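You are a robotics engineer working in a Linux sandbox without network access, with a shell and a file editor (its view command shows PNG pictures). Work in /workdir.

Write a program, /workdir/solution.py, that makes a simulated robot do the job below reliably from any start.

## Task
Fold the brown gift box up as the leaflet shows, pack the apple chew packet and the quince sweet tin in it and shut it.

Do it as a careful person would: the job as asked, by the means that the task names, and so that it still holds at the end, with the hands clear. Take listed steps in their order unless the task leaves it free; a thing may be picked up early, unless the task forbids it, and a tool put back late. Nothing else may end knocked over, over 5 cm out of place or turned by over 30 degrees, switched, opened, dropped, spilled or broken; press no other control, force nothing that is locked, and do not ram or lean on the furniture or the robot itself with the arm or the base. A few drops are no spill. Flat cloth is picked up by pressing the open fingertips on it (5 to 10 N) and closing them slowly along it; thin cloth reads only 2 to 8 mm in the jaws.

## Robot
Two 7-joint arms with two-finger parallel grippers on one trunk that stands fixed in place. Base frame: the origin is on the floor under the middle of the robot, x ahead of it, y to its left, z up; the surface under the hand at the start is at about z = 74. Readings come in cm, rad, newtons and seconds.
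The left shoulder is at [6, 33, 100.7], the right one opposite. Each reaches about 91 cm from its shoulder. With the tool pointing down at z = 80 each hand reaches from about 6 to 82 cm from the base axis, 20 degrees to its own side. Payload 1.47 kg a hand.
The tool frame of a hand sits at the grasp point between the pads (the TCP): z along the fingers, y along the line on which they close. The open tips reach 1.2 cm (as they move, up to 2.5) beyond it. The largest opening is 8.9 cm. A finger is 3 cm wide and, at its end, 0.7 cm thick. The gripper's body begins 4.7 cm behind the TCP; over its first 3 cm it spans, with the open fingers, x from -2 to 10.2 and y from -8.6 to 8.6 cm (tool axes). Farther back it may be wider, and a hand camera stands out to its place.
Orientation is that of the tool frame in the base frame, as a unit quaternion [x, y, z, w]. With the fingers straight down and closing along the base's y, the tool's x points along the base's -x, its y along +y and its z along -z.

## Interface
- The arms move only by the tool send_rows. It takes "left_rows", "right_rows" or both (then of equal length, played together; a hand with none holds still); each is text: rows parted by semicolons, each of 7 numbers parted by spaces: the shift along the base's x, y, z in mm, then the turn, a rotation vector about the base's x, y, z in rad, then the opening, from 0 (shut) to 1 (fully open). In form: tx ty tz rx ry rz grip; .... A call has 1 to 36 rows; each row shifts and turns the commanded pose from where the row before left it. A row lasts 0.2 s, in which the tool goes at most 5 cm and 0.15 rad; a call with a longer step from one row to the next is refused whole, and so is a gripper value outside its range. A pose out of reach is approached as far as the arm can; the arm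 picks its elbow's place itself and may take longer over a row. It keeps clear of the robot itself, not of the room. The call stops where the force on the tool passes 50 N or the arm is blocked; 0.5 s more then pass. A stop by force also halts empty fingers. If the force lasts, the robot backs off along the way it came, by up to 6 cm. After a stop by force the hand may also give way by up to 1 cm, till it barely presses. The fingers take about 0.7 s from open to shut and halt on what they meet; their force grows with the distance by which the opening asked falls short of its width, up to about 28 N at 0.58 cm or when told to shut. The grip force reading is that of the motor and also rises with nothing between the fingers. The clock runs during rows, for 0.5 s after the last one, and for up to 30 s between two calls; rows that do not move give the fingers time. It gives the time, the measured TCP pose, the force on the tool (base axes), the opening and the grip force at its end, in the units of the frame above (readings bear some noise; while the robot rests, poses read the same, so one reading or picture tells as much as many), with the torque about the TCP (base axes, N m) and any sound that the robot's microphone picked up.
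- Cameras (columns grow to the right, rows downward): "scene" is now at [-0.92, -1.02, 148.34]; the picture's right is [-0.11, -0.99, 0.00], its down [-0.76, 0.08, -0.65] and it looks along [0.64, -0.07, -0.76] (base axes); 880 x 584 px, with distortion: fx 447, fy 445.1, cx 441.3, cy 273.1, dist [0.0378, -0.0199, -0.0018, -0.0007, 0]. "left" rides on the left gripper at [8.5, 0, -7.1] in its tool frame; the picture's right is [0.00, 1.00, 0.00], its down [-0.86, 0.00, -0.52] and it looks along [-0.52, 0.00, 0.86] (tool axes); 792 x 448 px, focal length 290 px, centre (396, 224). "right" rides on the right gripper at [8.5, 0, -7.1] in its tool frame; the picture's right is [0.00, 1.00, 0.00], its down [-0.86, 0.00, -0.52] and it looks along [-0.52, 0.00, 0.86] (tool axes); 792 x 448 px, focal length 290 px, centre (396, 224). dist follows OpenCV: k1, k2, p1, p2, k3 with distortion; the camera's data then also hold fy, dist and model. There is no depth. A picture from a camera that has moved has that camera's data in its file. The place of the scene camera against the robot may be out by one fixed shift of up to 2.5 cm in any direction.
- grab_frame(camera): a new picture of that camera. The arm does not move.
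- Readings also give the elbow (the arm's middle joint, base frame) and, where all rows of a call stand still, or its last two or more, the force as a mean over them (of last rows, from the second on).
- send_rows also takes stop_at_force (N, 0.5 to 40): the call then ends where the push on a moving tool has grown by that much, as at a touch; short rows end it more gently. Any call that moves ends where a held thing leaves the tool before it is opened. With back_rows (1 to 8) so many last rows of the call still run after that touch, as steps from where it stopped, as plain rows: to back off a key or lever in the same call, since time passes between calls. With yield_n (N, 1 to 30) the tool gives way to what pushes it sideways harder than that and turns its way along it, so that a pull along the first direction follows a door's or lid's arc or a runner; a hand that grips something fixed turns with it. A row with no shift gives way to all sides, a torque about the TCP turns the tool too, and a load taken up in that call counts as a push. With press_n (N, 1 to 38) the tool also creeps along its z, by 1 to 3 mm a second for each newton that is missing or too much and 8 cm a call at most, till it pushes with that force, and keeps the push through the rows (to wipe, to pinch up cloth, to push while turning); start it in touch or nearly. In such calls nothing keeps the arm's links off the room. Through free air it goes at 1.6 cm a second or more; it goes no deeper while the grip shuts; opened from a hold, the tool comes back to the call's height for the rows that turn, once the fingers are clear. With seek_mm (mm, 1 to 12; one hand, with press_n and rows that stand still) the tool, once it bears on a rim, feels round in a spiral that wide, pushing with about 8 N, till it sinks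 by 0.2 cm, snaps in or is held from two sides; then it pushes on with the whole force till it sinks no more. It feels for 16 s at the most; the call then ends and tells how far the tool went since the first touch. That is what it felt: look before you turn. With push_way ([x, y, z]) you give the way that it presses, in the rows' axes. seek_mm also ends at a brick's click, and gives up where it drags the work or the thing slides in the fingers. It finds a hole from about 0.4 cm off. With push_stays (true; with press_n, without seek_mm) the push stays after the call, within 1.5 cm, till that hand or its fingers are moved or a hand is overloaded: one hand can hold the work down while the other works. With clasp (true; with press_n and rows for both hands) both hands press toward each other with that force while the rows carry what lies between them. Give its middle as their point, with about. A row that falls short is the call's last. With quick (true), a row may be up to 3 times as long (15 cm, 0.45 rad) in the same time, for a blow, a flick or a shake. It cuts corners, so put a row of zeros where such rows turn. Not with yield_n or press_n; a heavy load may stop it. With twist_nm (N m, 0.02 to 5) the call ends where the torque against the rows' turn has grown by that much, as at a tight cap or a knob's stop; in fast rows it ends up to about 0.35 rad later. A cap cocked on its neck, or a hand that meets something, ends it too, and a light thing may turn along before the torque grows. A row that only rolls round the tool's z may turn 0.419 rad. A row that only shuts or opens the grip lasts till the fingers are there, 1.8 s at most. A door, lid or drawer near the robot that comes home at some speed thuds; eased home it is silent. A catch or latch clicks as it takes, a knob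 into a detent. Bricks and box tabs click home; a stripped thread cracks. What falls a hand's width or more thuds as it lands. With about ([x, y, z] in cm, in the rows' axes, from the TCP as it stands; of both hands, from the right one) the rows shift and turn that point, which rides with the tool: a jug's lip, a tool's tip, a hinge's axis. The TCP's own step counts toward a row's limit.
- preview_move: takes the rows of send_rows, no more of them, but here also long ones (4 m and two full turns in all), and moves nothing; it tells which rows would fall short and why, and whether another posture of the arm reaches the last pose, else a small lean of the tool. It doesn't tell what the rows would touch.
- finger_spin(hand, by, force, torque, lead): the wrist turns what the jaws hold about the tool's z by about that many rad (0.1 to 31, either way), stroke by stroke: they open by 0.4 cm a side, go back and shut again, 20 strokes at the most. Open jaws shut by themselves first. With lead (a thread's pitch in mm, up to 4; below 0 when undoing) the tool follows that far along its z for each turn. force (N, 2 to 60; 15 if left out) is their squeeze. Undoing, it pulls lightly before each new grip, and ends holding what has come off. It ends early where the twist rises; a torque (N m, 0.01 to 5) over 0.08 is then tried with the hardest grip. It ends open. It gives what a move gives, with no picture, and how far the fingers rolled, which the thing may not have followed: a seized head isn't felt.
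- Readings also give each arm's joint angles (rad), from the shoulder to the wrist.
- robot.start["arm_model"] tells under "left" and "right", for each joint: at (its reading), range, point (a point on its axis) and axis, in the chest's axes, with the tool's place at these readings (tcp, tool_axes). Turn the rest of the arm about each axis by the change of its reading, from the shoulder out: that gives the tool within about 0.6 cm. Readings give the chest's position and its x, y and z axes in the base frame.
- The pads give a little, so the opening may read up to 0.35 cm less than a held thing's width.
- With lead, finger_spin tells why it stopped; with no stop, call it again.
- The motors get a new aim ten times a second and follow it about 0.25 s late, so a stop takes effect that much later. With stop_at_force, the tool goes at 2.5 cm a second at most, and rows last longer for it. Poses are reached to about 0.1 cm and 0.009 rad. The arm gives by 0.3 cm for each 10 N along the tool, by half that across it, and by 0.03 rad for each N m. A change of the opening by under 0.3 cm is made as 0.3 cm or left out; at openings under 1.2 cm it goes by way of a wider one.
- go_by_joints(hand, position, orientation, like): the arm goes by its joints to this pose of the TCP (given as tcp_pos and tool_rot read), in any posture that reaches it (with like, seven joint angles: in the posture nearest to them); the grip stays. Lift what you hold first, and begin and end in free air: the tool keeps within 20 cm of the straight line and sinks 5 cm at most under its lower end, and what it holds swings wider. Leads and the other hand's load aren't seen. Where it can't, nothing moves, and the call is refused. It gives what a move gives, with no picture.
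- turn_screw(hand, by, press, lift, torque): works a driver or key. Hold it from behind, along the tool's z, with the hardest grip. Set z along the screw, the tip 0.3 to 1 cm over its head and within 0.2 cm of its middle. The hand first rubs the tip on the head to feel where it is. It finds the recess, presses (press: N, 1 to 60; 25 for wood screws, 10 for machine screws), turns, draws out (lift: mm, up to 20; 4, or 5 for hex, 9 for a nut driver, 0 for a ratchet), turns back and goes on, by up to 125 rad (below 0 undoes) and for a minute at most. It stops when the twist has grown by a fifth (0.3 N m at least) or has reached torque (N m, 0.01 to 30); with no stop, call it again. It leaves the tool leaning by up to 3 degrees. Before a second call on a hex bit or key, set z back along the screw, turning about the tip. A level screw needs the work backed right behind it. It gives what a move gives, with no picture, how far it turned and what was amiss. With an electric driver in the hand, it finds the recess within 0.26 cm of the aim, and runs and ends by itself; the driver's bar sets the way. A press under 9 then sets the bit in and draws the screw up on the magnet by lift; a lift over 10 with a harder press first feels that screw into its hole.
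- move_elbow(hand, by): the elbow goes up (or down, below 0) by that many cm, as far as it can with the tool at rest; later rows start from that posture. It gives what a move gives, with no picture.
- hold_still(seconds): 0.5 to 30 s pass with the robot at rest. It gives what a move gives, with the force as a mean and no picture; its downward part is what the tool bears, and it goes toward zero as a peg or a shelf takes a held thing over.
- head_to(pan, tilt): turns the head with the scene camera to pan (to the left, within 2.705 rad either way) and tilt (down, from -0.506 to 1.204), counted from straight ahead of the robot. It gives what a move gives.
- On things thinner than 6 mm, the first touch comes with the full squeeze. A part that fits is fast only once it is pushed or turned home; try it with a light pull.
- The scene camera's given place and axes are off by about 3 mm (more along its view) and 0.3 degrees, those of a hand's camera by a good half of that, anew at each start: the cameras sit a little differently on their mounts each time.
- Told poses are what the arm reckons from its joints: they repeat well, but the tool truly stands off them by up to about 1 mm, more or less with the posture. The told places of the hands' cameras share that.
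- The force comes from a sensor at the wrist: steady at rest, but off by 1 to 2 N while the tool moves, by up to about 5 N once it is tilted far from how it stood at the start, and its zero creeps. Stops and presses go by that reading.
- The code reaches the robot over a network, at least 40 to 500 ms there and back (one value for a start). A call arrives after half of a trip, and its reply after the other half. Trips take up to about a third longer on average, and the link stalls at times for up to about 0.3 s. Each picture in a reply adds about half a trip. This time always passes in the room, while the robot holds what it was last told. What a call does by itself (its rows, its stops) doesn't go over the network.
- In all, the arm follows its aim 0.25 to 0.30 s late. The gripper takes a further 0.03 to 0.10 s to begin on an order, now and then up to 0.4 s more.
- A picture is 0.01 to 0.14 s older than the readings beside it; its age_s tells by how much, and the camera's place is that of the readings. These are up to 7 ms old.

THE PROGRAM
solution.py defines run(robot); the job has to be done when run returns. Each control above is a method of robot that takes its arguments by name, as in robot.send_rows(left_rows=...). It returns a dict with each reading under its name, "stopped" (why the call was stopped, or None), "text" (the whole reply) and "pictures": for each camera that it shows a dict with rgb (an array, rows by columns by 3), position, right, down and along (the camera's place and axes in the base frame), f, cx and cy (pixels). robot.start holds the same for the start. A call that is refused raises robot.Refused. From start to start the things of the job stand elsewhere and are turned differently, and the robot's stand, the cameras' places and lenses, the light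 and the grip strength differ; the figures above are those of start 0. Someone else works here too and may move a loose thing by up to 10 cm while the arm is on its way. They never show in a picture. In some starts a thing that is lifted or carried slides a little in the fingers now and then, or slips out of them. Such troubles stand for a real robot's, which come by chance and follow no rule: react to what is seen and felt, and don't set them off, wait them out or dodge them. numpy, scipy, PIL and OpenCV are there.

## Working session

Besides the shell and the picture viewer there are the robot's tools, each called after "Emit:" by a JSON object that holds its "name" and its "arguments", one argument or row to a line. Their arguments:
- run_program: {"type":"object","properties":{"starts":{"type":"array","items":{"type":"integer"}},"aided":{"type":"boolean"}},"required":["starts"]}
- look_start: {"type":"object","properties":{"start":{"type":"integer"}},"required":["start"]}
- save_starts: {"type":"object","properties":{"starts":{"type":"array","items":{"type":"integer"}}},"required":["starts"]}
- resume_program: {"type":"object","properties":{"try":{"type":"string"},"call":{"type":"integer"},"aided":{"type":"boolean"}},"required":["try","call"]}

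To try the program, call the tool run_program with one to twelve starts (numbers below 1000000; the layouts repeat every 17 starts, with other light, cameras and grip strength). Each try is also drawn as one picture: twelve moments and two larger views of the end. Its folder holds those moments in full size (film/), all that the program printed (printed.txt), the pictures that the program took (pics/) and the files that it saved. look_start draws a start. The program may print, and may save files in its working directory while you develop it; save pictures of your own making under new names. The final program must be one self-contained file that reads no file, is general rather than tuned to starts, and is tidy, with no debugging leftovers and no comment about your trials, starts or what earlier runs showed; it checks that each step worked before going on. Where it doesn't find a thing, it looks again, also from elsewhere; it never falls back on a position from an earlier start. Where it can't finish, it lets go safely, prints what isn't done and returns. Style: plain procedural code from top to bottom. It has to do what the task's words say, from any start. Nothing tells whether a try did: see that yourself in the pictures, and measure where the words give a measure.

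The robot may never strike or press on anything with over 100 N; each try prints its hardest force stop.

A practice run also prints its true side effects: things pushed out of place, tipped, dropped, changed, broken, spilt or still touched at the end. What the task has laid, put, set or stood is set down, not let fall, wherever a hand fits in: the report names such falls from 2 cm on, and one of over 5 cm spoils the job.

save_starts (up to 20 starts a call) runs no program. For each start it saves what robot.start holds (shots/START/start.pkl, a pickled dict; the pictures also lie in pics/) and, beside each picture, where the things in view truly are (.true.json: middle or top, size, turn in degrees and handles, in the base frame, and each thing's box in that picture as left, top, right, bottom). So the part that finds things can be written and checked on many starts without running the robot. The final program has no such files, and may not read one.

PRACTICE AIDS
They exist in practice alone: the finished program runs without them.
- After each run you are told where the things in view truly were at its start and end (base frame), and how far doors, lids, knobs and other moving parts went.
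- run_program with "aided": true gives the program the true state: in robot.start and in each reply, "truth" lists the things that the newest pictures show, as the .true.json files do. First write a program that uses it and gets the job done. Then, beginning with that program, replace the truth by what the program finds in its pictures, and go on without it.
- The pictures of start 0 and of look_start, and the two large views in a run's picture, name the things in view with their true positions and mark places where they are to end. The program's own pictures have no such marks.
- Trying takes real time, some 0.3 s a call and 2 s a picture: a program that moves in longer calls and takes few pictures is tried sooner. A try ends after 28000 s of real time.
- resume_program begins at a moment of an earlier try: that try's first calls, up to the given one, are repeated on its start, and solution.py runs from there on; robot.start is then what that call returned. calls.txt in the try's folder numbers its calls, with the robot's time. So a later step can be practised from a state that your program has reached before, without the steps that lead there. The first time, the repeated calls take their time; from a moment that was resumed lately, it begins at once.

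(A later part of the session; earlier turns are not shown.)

Emit:
{"name": "run_program", "arguments": {
  "starts": [0,11],
  "aided": true
}}

```text
start 0: the program ran to its end; ended at 293 s after 119 calls; force stops 3, the hardest at 63 N; side effects: none; picture: runs/016_start0/film.png
truly, at the start (base frame, cm): brown gift box middle [57.8, -0.6, 74.1], turned -97.0 degrees; apple chew packet middle [67.4, -41.9, 74.9], turned -60.0 degrees; brown gift box inside top [58.2, -0.7, 74.3], turned -97.0 degrees; quince sweet tin middle [64.9, 32.1, 74.9], turned -80.0 degrees; brown gift box right front ear middle [48.3, -10.4, 74.1], turned to -0.0 degrees (shut 90.0, open 0.0); brown gift box right inner wall middle [55.6, -19.1, 74.1], turned to 0.0 degrees (shut 90.0, open 0.0); brown gift box right wall top middle [56.0, -15.8, 74.1], turned to 0.0 degrees (shut 90.0, open 0.0); brown gift box right outer wall middle [56.4, -12.4, 74.1], turned to -0.0 degrees (shut 90.0, open 0.0); brown gift box front wall middle [49.5, 0.4, 74.1], turned to 0.0 degrees (shut 90.0, open 0.0); brown gift box right back ear middle [64.8, -12.4, 74.1], turned to 0.0 degrees (shut 90.0, open 0.0); brown gift box back wall middle [66.2, -1.6, 74.1], turned to -0.0 degrees (shut 90.0, open 0.0); brown gift box right lid wing middle [73.3, -12.5, 74.1], turned to 0.0 degrees (shut 90.0, open 0.0); brown gift box left front ear middle [50.9, 11.2, 74.1], turned to -0.0 degrees (shut 90.0, open 0.0); brown gift box left outer wall middle [59.3, 11.2, 74.1], turned to -0.0 degrees (shut 90.0, open 0.0); brown gift box lid middle [74.5, -2.6, 74.1], turned to -0.0 degrees (shut 90.0, open 0.0); brown gift box left back ear middle [67.4, 9.2, 74.1], turned to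 0.0 degrees (shut 90.0, open 0.0)
truly, at the end (base frame, cm): brown gift box middle [55.1, -0.3, 74.2], turned -93.0 degrees; apple chew packet middle [67.4, -41.9, 74.9], turned -60.0 degrees; brown gift box inside top [55.5, -0.3, 74.3], turned -93.0 degrees; quince sweet tin middle [64.9, 32.1, 74.9], turned -80.0 degrees; brown gift box right front ear middle [50.2, -8.8, 77.8], turned to 82.7 degrees (shut 90.0, open 0.0); brown gift box left inner wall middle [55.8, 14.5, 81.9], turned to 1.3 degrees (shut 90.0, open 0.0); brown gift box left wall top middle [55.7, 12.5, 79.2], turned to 1.2 degrees (shut 90.0, open 0.0); brown gift box right outer wall middle [54.5, -12.1, 74.2], turned to 0.8 degrees (shut 90.0, open 0.0); brown gift box left front ear middle [51.1, 8.7, 77.8], turned to 83.3 degrees (shut 90.0, open 0.0); brown gift box front wall middle [48.5, 0.1, 76.9], turned to 65.5 degrees (shut 90.0, open 0.0); brown gift box left outer wall middle [55.6, 10.5, 76.6], turned to 51.8 degrees (shut 90.0, open 0.0); brown gift box right wall top middle [54.4, -15.5, 74.2], turned to -0.2 degrees (shut 90.0, open 0.0); brown gift box right back ear middle [62.9, -11.5, 74.2], turned to 1.3 degrees (shut 90.0, open 0.0); brown gift box right inner wall middle [54.2, -18.9, 74.3], turned to 0.3 degrees (shut 90.0, open 0.0); brown gift box back wall middle [63.6, -0.7, 74.2], turned to -0.1 degrees (shut 90.0, open 0.0); brown gift box left back ear middle [63.9, 10.2, 74.2], turned to 0.8 degrees (shut 90.0, open 0.0)
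truly, parts that move: brown gift box right front ear turns from 90 (shut) to 0 (open) degrees: -0 at the start, -0 to 141.6 on the way, 82.7 at the end; brown gift box right inner wall turns from 90 (shut) to 0 (open) degrees: 0 at the start, 0 to 1.5 on the way, 0.3 at the end; brown gift box right wall top turns from 90 (shut) to 0 (open) degrees: 0 at the start, -0.2 to 2.1 on the way, -0.2 at the end; brown gift box right outer wall turns from 90 (shut) to 0 (open) degrees: -0 at the start, -0 to 7.2 on the way, 0.8 at the end; brown gift box front wall turns from 90 (shut) to 0 (open) degrees: 0 at the start, 0 to 116 on the way, 65.5 at the end; brown gift box right back ear turns from 90 (shut) to 0 (open) degrees: 0 at the start, 0 to 5.1 on the way, 1.3 at the end; brown gift box back wall turns from 90 (shut) to 0 (open) degrees: -0 at the start, -0.9 to 1.4 on the way, -0.1 at the end; brown gift box right lid wing turns from 90 (shut) to 0 (open) degrees: 0 at the start, -0.1 to 1.3 on the way, 1.3 at the end
] | box [54.6, -0.5, 74.2] -2.0 t0 Ltop=6 Rfe=82 FW=90 Lout=90 Lfe=90 
stopped stopped in row 2 (left hand): the force on the tool passed its limit a
shut l F[-0.6  1.2  6. ] w0.49 q[ 0.6  1.  -0.4  1.1 -2.7 -1.2  0.2] | box [54.9, -0.7, 74.2] -2.0 t0 Lin=6 Ltop=-5 Rfe=82 FW=89 Lout=90 Lfe=90 
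pinched l F[0.3 1.8 5.3] w0.43 q[ 0.6  1.  -0.4  1.1 -2.7 -1.2  0.2] | box [54.9, -0.7, 74.2] -2.0 t0 Lin=6 Ltop=-4 Rfe=82 FW=89 Lout=90 Lfe=90 
   off right [ 0.28 -0.55 -0.03] 1.7
rolled l F[-0.4  0.1  0.7] w0.43 q[ 0.5  0.8 -0.3  1.3 -2.6 -1.  -0. ] | box [55.2, -1.5, 74.5] -1.0 t2 Lin=6 Ltop=2 Lout=70 Lfe=83 FW=67 Rfe=82 
under r F[-0.5 -0.1 -0.4] w0.00 q[-0.1  0.5 -0.   2.1  1.1  1.1 -2.5] | box [55.2, -1.6, 74.5] -1.0 t2 Lin=6 Ltop=2 Lout=69 Lfe=83 Rfe=82 FW=67 
prefold r F[-0.6 -0.2 -0.3] w0.00 q[-0.   0.4  0.1  2.1  1.2  1.  -2.4] | box [55.2, -1.6, 74.5] -1.0 t2 Lin=6 Ltop=2 Lout=69 Lfe=83 Rfe=82 FW=67 
under r F[-0.7 -1.8  2.5] w0.00 q[-0.   0.5  0.1  2.1  1.3  1.  -2.6] | box [55.2, -1.1, 74.4] -1.0 t1 Lin=4 Lout=74 Lfe=83 Rfe=82 FW=67 
rests r F[-0.9 -0.7  2.8] w0.00 q[-0.   0.5  0.1  2.1  1.3  1.  -2.6] | box [55.1, -1.1, 74.2] -1.0 t0 Lin=4 Lout=87 Lfe=93 Rfe=82 FW=67 
up r F[-0.8 -0.2 -0.3] w0.00 q[ 0.   0.5  0.1  2.1  1.3  1.  -2.5] | box [55.1, -1.1, 74.2] -1.0 t0 Lin=4 Rfe=99 Lout=86 Lfe=92 FW=67 
free r F[-0.9  0.1 -0.3] w0.00 q[-0.2  0.5 -0.1  2.1  1.1  1.2 -2.5] | box [55.1, -1.1, 74.2] -1.0 t0 Lin=3 Lout=86 Lfe=92 FW=67 Rfe=83 
straddle r F[-1.   0.  -0.1] w4.52 q[-1.2  1.6  1.3  2.2 -0.7  0.6 -2.9] | box [55.0, -1.2, 74.2] -1.0 t0 Lin=3 Lout=86 Rfe=83 Lfe=92 FW=67 
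55 r F[-1.  -0.4 -0.9] w5.21 q[-1.1  1.4  1.3  2.2 -0.7  0.5 -2.7] | box [55.0, -1.3, 74.2] -1.0 t0 Lin=3 Rfe=83 Lout=86 Lfe=92 FW=67 
level r F[-0.7 -0.2 -0.5] w5.91 q[-0.8  1.   1.2  2.1 -0.8  0.6 -2.3] | box [55.0, -1.3, 74.2] -1.0 t0 Lin=3 Rfe=101 Lout=86 Lfe=92 FW=67 
135 r F[-0.4 -0.4 -0.4] w4.03 q[-0.6  0.8  1.1  2.  -0.8  0.8 -2.2] | box [55.0, -1.3, 74.2] -1.0 t0 Lin=3 Rfe=104 Lout=86 Lfe=92 FW=67 
165 r F[-0.2 -0.2 -0.6] w2.05 q[-0.5  0.8  1.1  1.9 -0.8  0.9 -2.1] | box [55.0, -1.3, 74.2] -1.0 t0 Lin=3 Rfe=105 Lout=86 Lfe=92 FW=67 
shut r F[ 0.3 -2.4  1.3] w0.33 q[-0.4  0.8  1.   1.9 -0.9  0.9 -2.1] | box [55.0, -0.3, 74.2] -1.0 t0 Ltop=-7 Rfe=91 Lout=94 Lfe=99 FW=66 
pinched r F[ 0.1 -2.5  1.3] w0.33 q[-0.4  0.8  1.   1.9 -0.9  0.9 -2.1] | box [55.0, -0.3, 74.2] -1.0 t0 Ltop=-7 Rfe=91 Lout=94 Lfe=99 FW=66 
end  | box [55.1, -0.3, 74.2] -3.0 t0 Rfe=83 Lfe=83 FW=66 Lout=52

start 11: the program ran to its end; ended at 293 s after 121 calls; force stops 3, the hardest at 55 N; side effects: none; picture: runs/016_start11/film.png
truly, at the start (base frame, cm): brown gift box middle [54.8, -3.2, 74.1], turned -100.0 degrees; apple chew packet middle [69.4, -40.3, 74.9], turned -56.0 degrees; brown gift box inside top [55.2, -3.3, 74.3], turned -100.0 degrees; quince sweet tin middle [65.6, 28.8, 74.9], turned 170.0 degrees; brown gift box right inner wall middle [51.6, -21.5, 74.1], turned to 0.0 degrees (shut 90.0, open 0.0); brown gift box right wall top middle [52.2, -18.2, 74.1], turned to 0.0 degrees (shut 90.0, open 0.0); brown gift box right outer wall middle [52.8, -14.9, 74.1], turned to -0.0 degrees (shut 90.0, open 0.0); brown gift box right front ear middle [44.8, -12.4, 74.1], turned to -0.0 degrees (shut 90.0, open 0.0); brown gift box right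 back ear middle [61.1, -15.3, 74.1], turned to 0.0 degrees (shut 90.0, open 0.0); brown gift box right lid wing middle [69.6, -15.9, 74.1], turned to 0.0 degrees (shut 90.0, open 0.0); brown gift box front wall middle [46.6, -1.7, 74.1], turned to 0.0 degrees (shut 90.0, open 0.0); brown gift box back wall middle [63.2, -4.7, 74.1], turned to -0.0 degrees (shut 90.0, open 0.0); brown gift box lid middle [71.3, -6.1, 74.1], turned to -0.0 degrees (shut 90.0, open 0.0); brown gift box left outer wall middle [56.9, 8.5, 74.1], turned to -0.0 degrees (shut 90.0, open 0.0); brown gift box left front ear middle [48.6, 9.0, 74.1], turned to -0.0 degrees (shut 90.0, open 0.0); brown gift box left back ear middle [64.9, 6.1, 74.1], turned to 0.0 degrees (shut 90.0, open 0.0)
truly, at the end (base frame, cm): brown gift box middle [60.6, -6.0, 74.2], turned -111.0 degrees; apple chew packet middle [69.4, -40.3, 74.9], turned -56.0 degrees; brown gift box inside top [60.9, -6.2, 74.3], turned -111.0 degrees; quince sweet tin middle [65.6, 28.8, 74.9], turned 170.0 degrees; brown gift box left outer wall middle [64.7, 5.1, 74.2], turned to -0.1 degrees (shut 90.0, open 0.0); brown gift box left front ear middle [56.7, 7.0, 75.1], turned to -1.5 degrees (shut 90.0, open 0.0); brown gift box right front ear middle [49.1, -13.3, 75.1], turned to -1.5 degrees (shut 90.0, open 0.0); brown gift box right outer wall middle [56.4, -17.2, 74.2], turned to -0.0 degrees (shut 90.0, open 0.0); brown gift box left wall top middle [65.9, 8.3, 74.2], turned to 0.0 degrees (shut 90.0, open 0.0); brown gift box front wall middle [52.9, -3.1, 75.2], turned to 20.6 degrees (shut 90.0, open 0.0); brown gift box right wall top middle [55.2, -20.3, 74.2], turned to 0.0 degrees (shut 90.0, open 0.0); brown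 gift box left inner wall middle [67.1, 11.4, 74.2], turned to 0.0 degrees (shut 90.0, open 0.0); brown gift box left back ear middle [72.2, 1.2, 74.2], turned to 0.2 degrees (shut 90.0, open 0.0); brown gift box right inner wall middle [54.0, -23.4, 74.2], turned to 0.0 degrees (shut 90.0, open 0.0); brown gift box right back ear middle [64.5, -19.1, 74.2], turned to 0.2 degrees (shut 90.0, open 0.0); brown gift box back wall middle [68.5, -9.0, 74.2], turned to -0.1 degrees (shut 90.0, open 0.0)
truly, parts that move: brown gift box right inner wall turns from 90 (shut) to 0 (open) degrees: 0 at the start, 0 to 0 on the way, 0 at the end; brown gift box right wall top turns from 90 (shut) to 0 (open) degrees: 0 at the start, 0 to 0.1 on the way, 0 at the end; brown gift box right outer wall turns from 90 (shut) to 0 (open) degrees: -0 at the start, -0 to 0.1 on the way, -0 at the end; brown gift box right front ear turns from 90 (shut) to 0 (open) degrees: -0 at the start, -1.5 to -0 on the way, -1.5 at the end; brown gift box right back ear turns from 90 (shut) to 0 (open) degrees: 0 at the start, 0 to 0.3 on the way, 0.2 at the end; brown gift box right lid wing turns from 90 (shut) to 0 (open) degrees: 0 at the start, 0 to 2.6 on the way, 1 at the end; brown gift box front wall turns from 90 (shut) to 0 (open) degrees: 0 at the start, 0 to 60.7 on the way, 20.6 at the end; brown gift box back wall turns from 90 (shut) to 0 (open) degrees: -0 at the start, -0.8 to 0.4 on the way, -0.1 at the end
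 74.2] -21.0 t0 FW=21 
free l F[-2.6 -1.1 -0.5] w0.00 q[-0.3  1.5  1.   0.5 -0.1  1.7 -1.9] | box [60.6, -6.0, 74.2] -21.0 t0 FW=21 
straddle l F[-3.8 -1.5 -0.5] w4.52 q[-0.5  2.1  2.1  1.1 -1.1  1.6 -3. ] | box [60.6, -6.0, 74.2] -21.0 t0 FW=21 
55 l F[-2.8 -1.1 -0.4] w5.19 q[-0.5  1.9  1.9  1.2 -1.1  1.5 -2.9] | box [60.6, -6.0, 74.2] -21.0 t0 FW=21 
level l F[-1.5 -0.8 -0.4] w5.92 q[-0.5  1.7  1.7  1.4 -1.3  1.4 -2.7] | box [60.6, -6.0, 74.2] -21.0 t0 FW=21 
135 l F[-0.6  0.   0. ] w4.00 q[-0.4  1.6  1.6  1.4 -1.4  1.5 -2.5] | box [60.6, -6.0, 74.2] -21.0 t0 FW=21 
165 l F[-0.3  0.1 -0.5] w2.11 q[-0.3  1.5  1.6  1.4 -1.4  1.5 -2.5] | box [60.6, -6.0, 74.2] -21.0 t0 FW=21 
shut l F[-0.1  0.3  0.2] w0.00 q[-0.3  1.5  1.5  1.4 -1.5  1.5 -2.5] | box [60.6, -6.0, 74.2] -21.0 t0 FW=21 
pinched l F[-0.2  0.3  0. ] w0.00 q[-0.3  1.5  1.5  1.4 -1.5  1.5 -2.5] | box [60.6, -6.0, 74.2] -21.0 t0 FW=21 
rolled l F[-0.6 -0.2 -0.1] w0.00 q[-0.4  1.5  1.6  1.4 -1.4  1.5 -2.6] | box [60.6, -6.0, 74.2] -21.0 t0 FW=21 
under r F[ 0.4  0.2 -0.2] w0.00 q[ 1.6 -1.1 -1.9  2.6 -0.4  0.1 -1.3] | box [60.6, -6.0, 74.2] -21.0 t0 FW=21 
prefold r F[ 0.2  0.4 -0.1] w0.00 q[ 1.9 -1.  -1.9  2.5 -0.3 -0.  -1.2] | box [60.6, -6.0, 74.2] -21.0 t0 FW=21 
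under r F[0.2 0.2 0. ] w0.00 q[ 1.9 -1.2 -2.1  2.5 -0.4 -0.1 -1.3] | box [60.6, -6.0, 74.2] -21.0 t0 FW=21 
rests r F[ 0.2  0.1 -0.2] w0.00 q[ 1.9 -1.2 -2.1  2.5 -0.4 -0.1 -1.3] | box [60.6, -6.0, 74.2] -21.0 t0 FW=21 
up r F[ 0.3  0.3 -0.3] w0.00 q[ 2.  -1.1 -2.   2.5 -0.3 -0.1 -1.2] | box [60.6, -6.0, 74.2] -21.0 t0 FW=21 
free r F[ 0.1  0.5 -0.3] w0.00 q[ 1.4 -1.1 -1.9  2.6 -0.4  0.3 -1.4] | box [60.6, -6.0, 74.2] -21.0 t0 FW=21 
straddle r F[ 0.1  0.3 -0.2] w4.52 q[ 1.8 -1.5 -2.   2.4 -1.1  0.1 -2.4] | box [60.6, -6.0, 74.2] -21.0 t0 FW=21 
55 r F[ 0.1  0.  -0.1] w5.28 q[ 2.  -1.2 -2.   2.4 -1.1  0.  -2.1] | box [60.6, -6.0, 74.2] -21.0 t0 FW=21 
level r F[ 0.1  0.  -0.2] w5.88 q[ 2.3 -0.9 -2.   2.2 -1.   0.4 -1.8] | box [60.6, -6.0, 74.2] -21.0 t0 FW=21 
135 r F[-0.2  0.2 -0.1] w4.07 q[ 2.5 -0.8 -2.1  2.1 -0.9  0.7 -1.8] | box [60.6, -6.0, 74.2] -21.0 t0 FW=21 
165 r F[ 0.1  0.  -0.6] w2.11 q[ 2.6 -0.8 -2.1  2.  -0.9  0.9 -1.8] | box [60.6, -6.0, 74.2] -21.0 t0 FW=21 
shut r F[ 0.   0.1 -0.2] w0.00 q[ 2.6 -0.8 -2.1  1.9 -0.9  0.9 -1.8] | box [60.6, -6.0, 74.2] -21.0 t0 FW=21 
pinched r F[ 0.   0.  -0.3] w0.00 q[ 2.6 -0.8 -2.1  1.9 -0.9  0.9 -1.8] | box [60.6, -6.0, 74.2] -21.0 t0 FW=21 
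end  | box [60.6, -6.0, 74.2] -21.0 t0 FW=21
```

```bash
cd /workdir; head -62 runs/016_start0/printed.txt | cut -c1-210; echo; head -34 runs/016_start11/printed.txt | cut -c1-210
```

```text
   off right [0.05 0.03 0.16] 0.3
pressed r F[-2.7 -0.7  6.7] w7.56 q[ 0.4  0.9  0.2  1.3 -0.   1.1  0.6] | box [57.9, -0.6, 74.1] -7.0 t0 
dragged r F[ 3.2 -0.9  8.7] w7.59 q[ 0.4  0.6  0.2  1.8 -0.   0.9  0.6] | box [49.6, 0.3, 74.1] -3.0 t0 
dragged r F[3.7 0.4 8.6] w7.69 q[ 0.4  0.6  0.2  1.8 -0.   0.9  0.6] | box [47.8, 0.2, 74.1] -1.0 t0 
dragged r F[ 0.6 -1.8 15.4] w7.72 q[ 0.4  0.6  0.2  1.8 -0.   0.9  0.6] | box [47.8, 0.2, 74.1] -1.0 t0 
under l F[0.2 2.3 0.8] w4.03 q[ 0.9  0.7 -0.   2.8  0.2 -1.2 -1.1] | box [47.8, 0.2, 74.1] -1.0 t0 
forked l F[-3.7  2.2 -0.5] w4.12 q[ 0.9  0.4 -0.1  2.9  0.2 -1.  -1.1] | box [47.8, 0.2, 74.1] -1.0 t0 FW=42 
pinched l F[-2.5  2.   3. ] w0.33 q[ 0.9  0.6 -0.1  2.8  0.2 -1.1 -1.1] | box [47.9, 0.2, 74.1] -2.0 t0 FW=44 
stopped stopped in row 3 (right hand): the held thing left the tool; the comma
front l F[0.9 2.3 1.3] w0.26 q[ 1.   0.8 -0.   2.8  0.3 -1.4 -1.1] | box [48.2, 0.2, 74.2] -1.0 t0 FW=34 
   off right [-0.09  0.04 -0.13] 0.3
20 l F[1.3 2.5 0.7] w0.26 q[ 1.9  1.4 -0.6  2.7  0.6 -1.3 -0.3] | box [48.2, 0.3, 74.3] -1.0 t1 FW=20 
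left hand out of reach, approached as far as the arm can row 1 (row 1: the arm would meet the robot's body; short by 0.3 cm and 0.07 rad)
10 l F[1.1 2.3 1.3] w0.26 q[ 1.9  1.4 -0.6  2.7  0.7 -1.3 -0.3] | box [48.2, 0.3, 74.4] -1.0 t2 FW=20 
tilted l F[1.3 2.7 0.8] w0.26 q[ 1.9  1.3 -0.7  2.8  0.6 -1.3 -0.4] | box [48.2, 0.3, 76.9] -1.0 t2 FW=20 
under r F[-0.6 -1.8  0. ] w0.00 q[-0.4  1.   0.6  1.6  0.9  0.9 -2.3] | box [48.5, 1.1, 76.4] 3.0 t3 FW=15 
lowered l F[-0.2  3.   4.3] w0.33 q[ 1.9  1.3 -0.7  2.7  0.6 -1.3 -0.3] | box [48.3, 0.7, 74.3] 2.0 t1 FW=22 
left hand out of reach, approached as far as the arm can row 4 (row 4: the arm would meet the robot's body; short by 1.0 cm and 0.0 rad)
rests r F[-0.5  0.  -0.2] w0.00 q[-0.4  1.   0.6  1.6  0.9  0.9 -2.3] | box [48.3, 0.8, 74.2] 2.0 t0 FW=24 
pressed l F[-6.8  4.1 21. ] w5.12 q[ 1.4  0.5 -0.7  2.4  0.   0.1 -2.3] | box [48.3, 0.8, 74.1] 2.0 t0 FW=24 
back r F[-0.1  0.  -0.2] w0.00 q[-0.6  0.5  0.7  2.1  1.1  1.  -2.4] | box [48.3, 0.7, 74.1] 2.0 t0 FW=24 
free r F[-0.4 -0.1  0.2] w0.00 q[-0.4  0.9  0.6  1.6  0.9  1.  -2.2] | box [48.3, 0.7, 74.1] 2.0 t0 FW=24 
stopped stopped in row 3 (left hand): the held thing left the tool; the comman
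left hand out of reach, approached as far as the arm can row 15 (row 15: the arm would meet the robot's body; short by 0.3 cm and 0.035 rad)
held l F[0.2 2.7 5.1] w0.33 q[ 1.7  0.8 -0.9  2.8 -0.1 -1.  -0.4] | box [48.5, 0.6, 74.1] 2.0 t0 FW=46 
111 r F[-0.5 -0.2  0. ] w0.00 q[-0.6  0.5  0.7  2.2  1.1  0.9 -2.4] | box [48.5, 0.6, 74.1] 2.0 t0 FW=46 
over r F[-0.2 -0.1  0. ] w0.00 q[-0.6  0.5  0.8  2.3  1.2  0.9 -2.5] | box [48.5, 0.6, 74.1] 2.0 t0 FW=46 
free r F[-0.4 -0.2 -0.1] w0.00 q[-0.6  0.7  0.6  1.8  0.9  1.1 -2.3] | box [48.5, 0.6, 74.1] 2.0 t0 FW=46 
left hand out of reach, approached as far as the arm can row 6 (row 6: joint 6 at its end (1 is at the shoulder); short by 0.5 cm and 0.105 rad)
over l F[0.9 0.9 3. ] w0.26 q[ 0.5  1.4 -0.6  0.6 -2.  -1.7  1.7] | box [54.2, -0.1, 74.1] 1.0 t0 FW=116 
back l F[ 0.6 -0.4  4.1] w0.26 q[ 0.6  0.7 -0.4  1.7 -2.2 -0.9  1.2] | box [53.8, -0.3, 74.2] 0.0 t0 FW=90 
   off right [-0.16  0.14  0.02] 0.4
ear 27 r F[-1.5 -0.4  0. ] w0.00 q[-0.6  0.6  0.7  2.2  1.1  0.8 -2.6] | box [53.9, -0.1, 74.2] 0.0 t0 Rfe=25 FW=90 
ear r F[ 0.2 -0.5 -0.3] w0.00 q[-0.5  0.7  0.7  2.1  1.1  0.7 -2.5] | box [53.8, -0.3, 74.2] 0.0 t0 Rfe=142 FW=90 
free r F[-0.3 -0.3 -0.2] w0.00 q[-0.7  0.6  0.5  2.1  0.9  1.  -2.5] | box [53.8, -0.2, 74.2] 0.0 t0 FW=90 Rfe=83 
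ear 27 r F[-0.2 -0.3 -0.2] w0.00 q[-0.5  0.9  0.6  1.8  0.9  0.9 -2.3] | box [53.8, -0.2, 74.2] 0.0 t0 FW=90 Rfe=83 
ear r F[-0.5 -0.2  0.1] w0.00 q[-0.4  0.8  0.7  1.9  0.9  0.7 -2.3] | box [53.8, -0.2, 74.2] 0.0 t0 FW=90 Rfe=83 
free r F[-0.2 -0.1 -0.1] w0.00 q[-0.6  0.7  0.5  1.9  0.8  1.  -2.4] | box [53.8, -0.2, 74.2] 0.0 t0 FW=90 Rfe=83 
   off left [-0.24 -0.04 -0.05] 0.4
let go  | box [54.3, -0.1, 74.2] -1.0 t0 Rfe=83 FW=67 
ear 27 l F[-1.4  2.4  0.9] w0.00 q[ 0.   1.  -0.2  1.7 -1.8 -1.3  0.4] | box [54.4, -0.2, 74.2] -2.0 t0 Lfe=21 Rfe=82 FW=90 
ear l F[0.7 2.8 0.7] w0.00 q[ 0.1  1.  -0.1  1.6 -1.7 -1.2  0.5] | box [54.2, -0.1, 74.2] -1.0 t0 Lfe=143 Rfe=82 FW=90 
free l F[0.2 2.  1.1] w0.00 q[-0.1  1.1 -0.3  1.5 -1.9 -1.4  0.5] | box [54.3, -0.1, 74.2] -1.0 t0 Rfe=82 FW=90 Lfe=83 
left hand out of reach, approached as far as the arm can row 3 (row 3: the arm is stretched; short by 0.9 cm and 0.0 rad)
left hand out of reach, approached as far as the arm can row 1 (row 1: joint 6 at its end (1 is at the shoulder); short by 1.4 cm and 0.0 rad)
ear 27 l F[-0.4  2.7  0.9] w0.00 q[-0.1  1.6 -0.3  0.5 -1.8 -1.6  1.1] | box [54.3, -0.1, 74.2] -1.0 t0 Rfe=82 FW=90 Lfe=83 
ear l F[0.1 2.6 0.6] w0.00 q[ 0.   1.3 -0.   1.1 -1.9 -1.2  0.9] | box [54.3, -0.1, 74.2] -1.0 t0 Rfe=82 FW=90 Lfe=83 
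free l F[-0.1  2.1  0.8] w0.00 q[-0.2  1.3 -0.1  1.  -2.1 -1.4  0.8] | box [54.3, -0.1, 74.2] -1.0 t0 Rfe=82 FW=90 Lfe=83 
rolled r F[-0.6  0.1  0.7] w0.26 q[ 0.1  0.3  0.3  2.2  1.   0.5 -2.1] | box [54.3, -0.3, 76.2] -1.0 t11 FW=90 Rfe=82 Rout=7 Rtop=2 Lfe=83 Rbe=5 
under l F[-0.3  1.9  0.3] w0.00 q[-0.2  1.  -0.1  1.5 -2.1 -1.3  0.6] | box [54.3, -0.3, 76.2] -1.0 t11 FW=90 Rfe=82 Ltop=2 Lout=5 Rout=7 Rtop=2 Lfe=83 Rbe=5 
prefold l F[0.8 4.6 4. ] w0.00 q[-0.1  0.9 -0.   1.6 -2.  -1.2  0.7] | box [54.2, -0.6, 75.6] -1.0 t8 Ltop=2 Rfe=82 FW=89 Lout=61 Lfe=86 Rout=6 Rbe=5 
under l F[-0.3  2.2  0.7] w0.00 q[-0.1  1.  -0.   1.5 -2.  -1.1  0.6] | box [54.3, -0.4, 75.9] -1.0 t8 Rfe=82 FW=89 Lout=31 Lfe=83 Rout=5 Rbe=3 
rests l F[0.  2.4 0.3] w0.00 q[-0.1  1.  -0.   1.5 -2.  -1.1  0.6] | box [54.4, -0.1, 74.3] -1.0 t1 Lout=41 Rfe=82 FW=90 Lfe=85 
up l F[ 0.4  5.  -0.5] w0.00 q[-0.1  1.   0.   1.6 -2.  -1.1  0.7] | box [54.4, -0.3, 74.3] -1.0 t1 Lout=90 Lfe=90 Rfe=82 FW=90 
free l F[0.2 2.  1.1] w0.00 q[-0.2  1.  -0.1  1.4 -2.1 -1.4  0.6] | box [54.4, -0.2, 74.3] -1.0 t1 Rfe=82 FW=90 Lfe=86 Lout=49 
   off left [ 0.19 -0.05  0.08] 0.7
straddle l F[-0.9  6.1  4.7] w4.52 q[-0.3  1.1  0.3  1.5 -2.2 -1.1 -0.9] | box [54.4, -0.2, 74.2] -1.0 t1 Lin=-4 Ltop=-4 Rfe=82 FW=90 Lout=54 Lfe=87 
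55 l F[-0.1  5.8  6.9] w5.21 q[-0.2  0.9  0.3  1.6 -2.2 -1.  -0.7] | box [54.4, -0.3, 74.2] -2.0 t1 Lin=-16 Ltop=-15 Rfe=82 FW=90 Lout=79 Lfe=89 
level l F[-6.   5.7 30.4] w5.91 q[ 0.2  0.8  0.   1.4 -2.5 -0.9 -0.2] | box [54.4, -0.3, 74.2] -2.0 t0 Lin=-12 Ltop=3 Rfe=82 FW=90 Lout=91 Lfe=97 
stopped stopped in row 7 (left hand): the force on the tool passed its limit a
135 l F[-2.6  1.3  5.3] w4.12 q[ 0.5  0.9 -0.2  1.2 -2.7 -1.   0.1] | box [54.5, -0.4, 74.2] -2.0 t0 Ltop=6 Rfe=82 FW=90 Lout=90 Lfe=90 
stopped stopped in row 3 (left hand): the force on the tool passed its limit a

pressed r F[-3.4 -1.6  9.3] w7.64 q[0.4 0.7 0.2 1.6 0.  1.  0.7] | box [54.9, -3.1, 74.1] -10.0 t0 
stopped stopped in row 4 (right hand): the held thing left the tool; the comma
dragged r F[ 3.4 -1.4  8.8] w7.64 q[ 0.4  0.6  0.2  1.8 -0.   0.9  0.6] | box [49.0, -0.4, 74.1] -6.0 t0 
stopped stopped in row 3 (right hand): the held thing left the tool; the comma
dragged r F[ 2.3 -0.7  6.2] w7.60 q[ 0.4  0.6  0.2  1.8 -0.1  0.9  0.6] | box [48.3, 0.0, 74.1] -5.0 t0 
dragged r F[-1.8 -3.1 15.7] w7.71 q[ 0.4  0.6  0.2  1.8 -0.1  0.9  0.6] | box [48.3, 0.0, 74.1] -5.0 t0 
under l F[-1.6 -2.1  1.2] w3.96 q[ 1.3  0.8 -0.5  2.8 -0.1 -1.2 -0.7] | box [48.3, 0.0, 74.1] -5.0 t0 
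forked l F[-5.5 -1.4 -0.8] w4.05 q[ 1.3  0.5 -0.6  2.8 -0.2 -1.  -0.8] | box [48.4, 0.0, 74.1] -6.0 t0 FW=43 
pinched l F[-5.  -1.1  2.4] w0.32 q[ 1.3  0.7 -0.6  2.8 -0.2 -1.1 -0.8] | box [48.5, 0.1, 74.1] -6.0 t0 FW=44 
stopped stopped in row 2 (right hand): the held thing left the tool; the comma
front l F[-1.5 -1.8  0.8] w0.28 q[ 1.3  0.9 -0.5  2.8  0.1 -1.4 -0.8] | box [48.8, 0.1, 74.2] -5.0 t0 FW=34 
20 l F[-2.2 -2.2  0.6] w0.28 q[ 2.   1.6 -0.8  2.7  0.5 -1.3 -0.1] | box [48.8, -0.1, 74.4] -6.0 t1 FW=20 
10 l F[-4.4 -1.7  9.1] w0.28 q[ 2.   1.7 -0.6  2.6  0.8 -1.3 -0.2] | box [48.8, 0.0, 75.7] -5.0 t9 FW=18 
tilted l F[-2.5 -2.3  1. ] w0.28 q[ 2.1  1.6 -0.7  2.7  0.7 -1.3 -0.2] | box [48.8, 0.0, 77.6] -5.0 t8 FW=18 
under r F[0.5 0.7 0.1] w0.00 q[-0.4  1.   0.6  1.7  1.   0.9 -2.3] | box [48.7, 0.0, 77.7] -5.0 t8 FW=18 
lowered l F[-2.1 -1.7  1.3] w0.28 q[ 2.1  1.6 -0.9  2.8  0.4 -1.3  0.1] | box [48.7, 0.0, 75.5] -5.0 t11 Rwing=2 FW=33 
left hand out of reach, approached as far as the arm can row 3 (row 3: the arm would meet the robot's body; short by 0.4 cm and 0.0 rad)
rests r F[ 0.3  0.5 -0.3] w0.00 q[-0.4  1.   0.6  1.7  1.   0.9 -2.3] | box [48.7, 0.0, 75.3] -5.0 t11 Rwing=3 FW=32 
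left hand out of reach, approached as far as the arm can row 1 (row 1: the arm would meet the robot's body; short by 2.2 cm and 0.0 rad)
pressed l F[-3.6  0.8 12.5] w5.08 q[ 1.6  1.6 -1.6  1.9 -1.4 -1.2 -0.4] | box [58.7, -5.1, 74.3] -23.0 t2 FW=9 
back r F[0.3 0.5 0. ] w0.00 q[-0.8  0.4  0.8  2.2  1.4  0.8 -2.4] | box [58.9, -5.1, 74.3] -23.0 t2 FW=10 
free r F[0.1 0.3 0. ] w0.00 q[-0.6  0.8  0.6  1.8  1.2  0.8 -2.3] | box [58.9, -5.1, 74.3] -23.0 t2 FW=10 
stopped stopped in row 3 (left hand): the held thing left the tool; the comman
   off left [0.08 0.1  0.42] 0.6
stopped stopped in row 3 (left hand): the force on the tool passed its limit a
stopped stopped in row 4 (left hand): the force on the tool passed its limit a
held l F[-1.8 -2.   1.4] w0.00 q[ 0.4  0.7 -0.2  2.3 -0.8 -0.8 -0.9] | box [61.6, -6.8, 74.4] -19.0 t2 FW=13 
111 r F[0.2 0.4 0. ] w0.00 q[-0.7  0.5  0.8  2.2  1.5  0.7 -2.5] | box [61.6, -6.8, 74.4] -19.0 t2 FW=13 
over r F[ 0.2  0.3 -0.1] w0.00 q[-0.7  0.5  0.8  2.3  1.6  0.7 -2.7] | box [61.6, -6.8, 74.4] -19.0 t2 FW=13 
free r F[0.5 0.5 0.2] w0.00 q[-0.7  0.6  0.6  1.9  1.2  0.9 -2.3] | box [61.5, -6.8, 74.4] -19.0 t2 FW=13 
over l F[-1.3 -0.1 -0.7] w0.00 q[-0.5  1.1  1.1  1.7 -0.3  1.1 -0.8] | box [57.0, -4.0, 74.2] -14.0 t0 FW=19 
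back l F[-0.7 -1.3  0.4] w0.00 q[-0.7  0.8  1.1  2.2 -0.7  0.4 -0.7] | box [56.8, -3.9, 74.2] -13.0 t0 FW=18 
ear 27 r F[0.1 0.4 0.1] w0.00 q[-0.6  0.6  0.7  2.2  1.1  0.8 -2.5] | box [58.2, -4.1, 74.2] -21.0 t0 FW=19 
ear r F[ 0.3  0.6 -0.1] w0.00 q[-0.5  0.7  0.7  2.1  1.1  0.7 -2.5] | box [58.2, -4.1, 74.2] -21.0 t0 FW=19 
```

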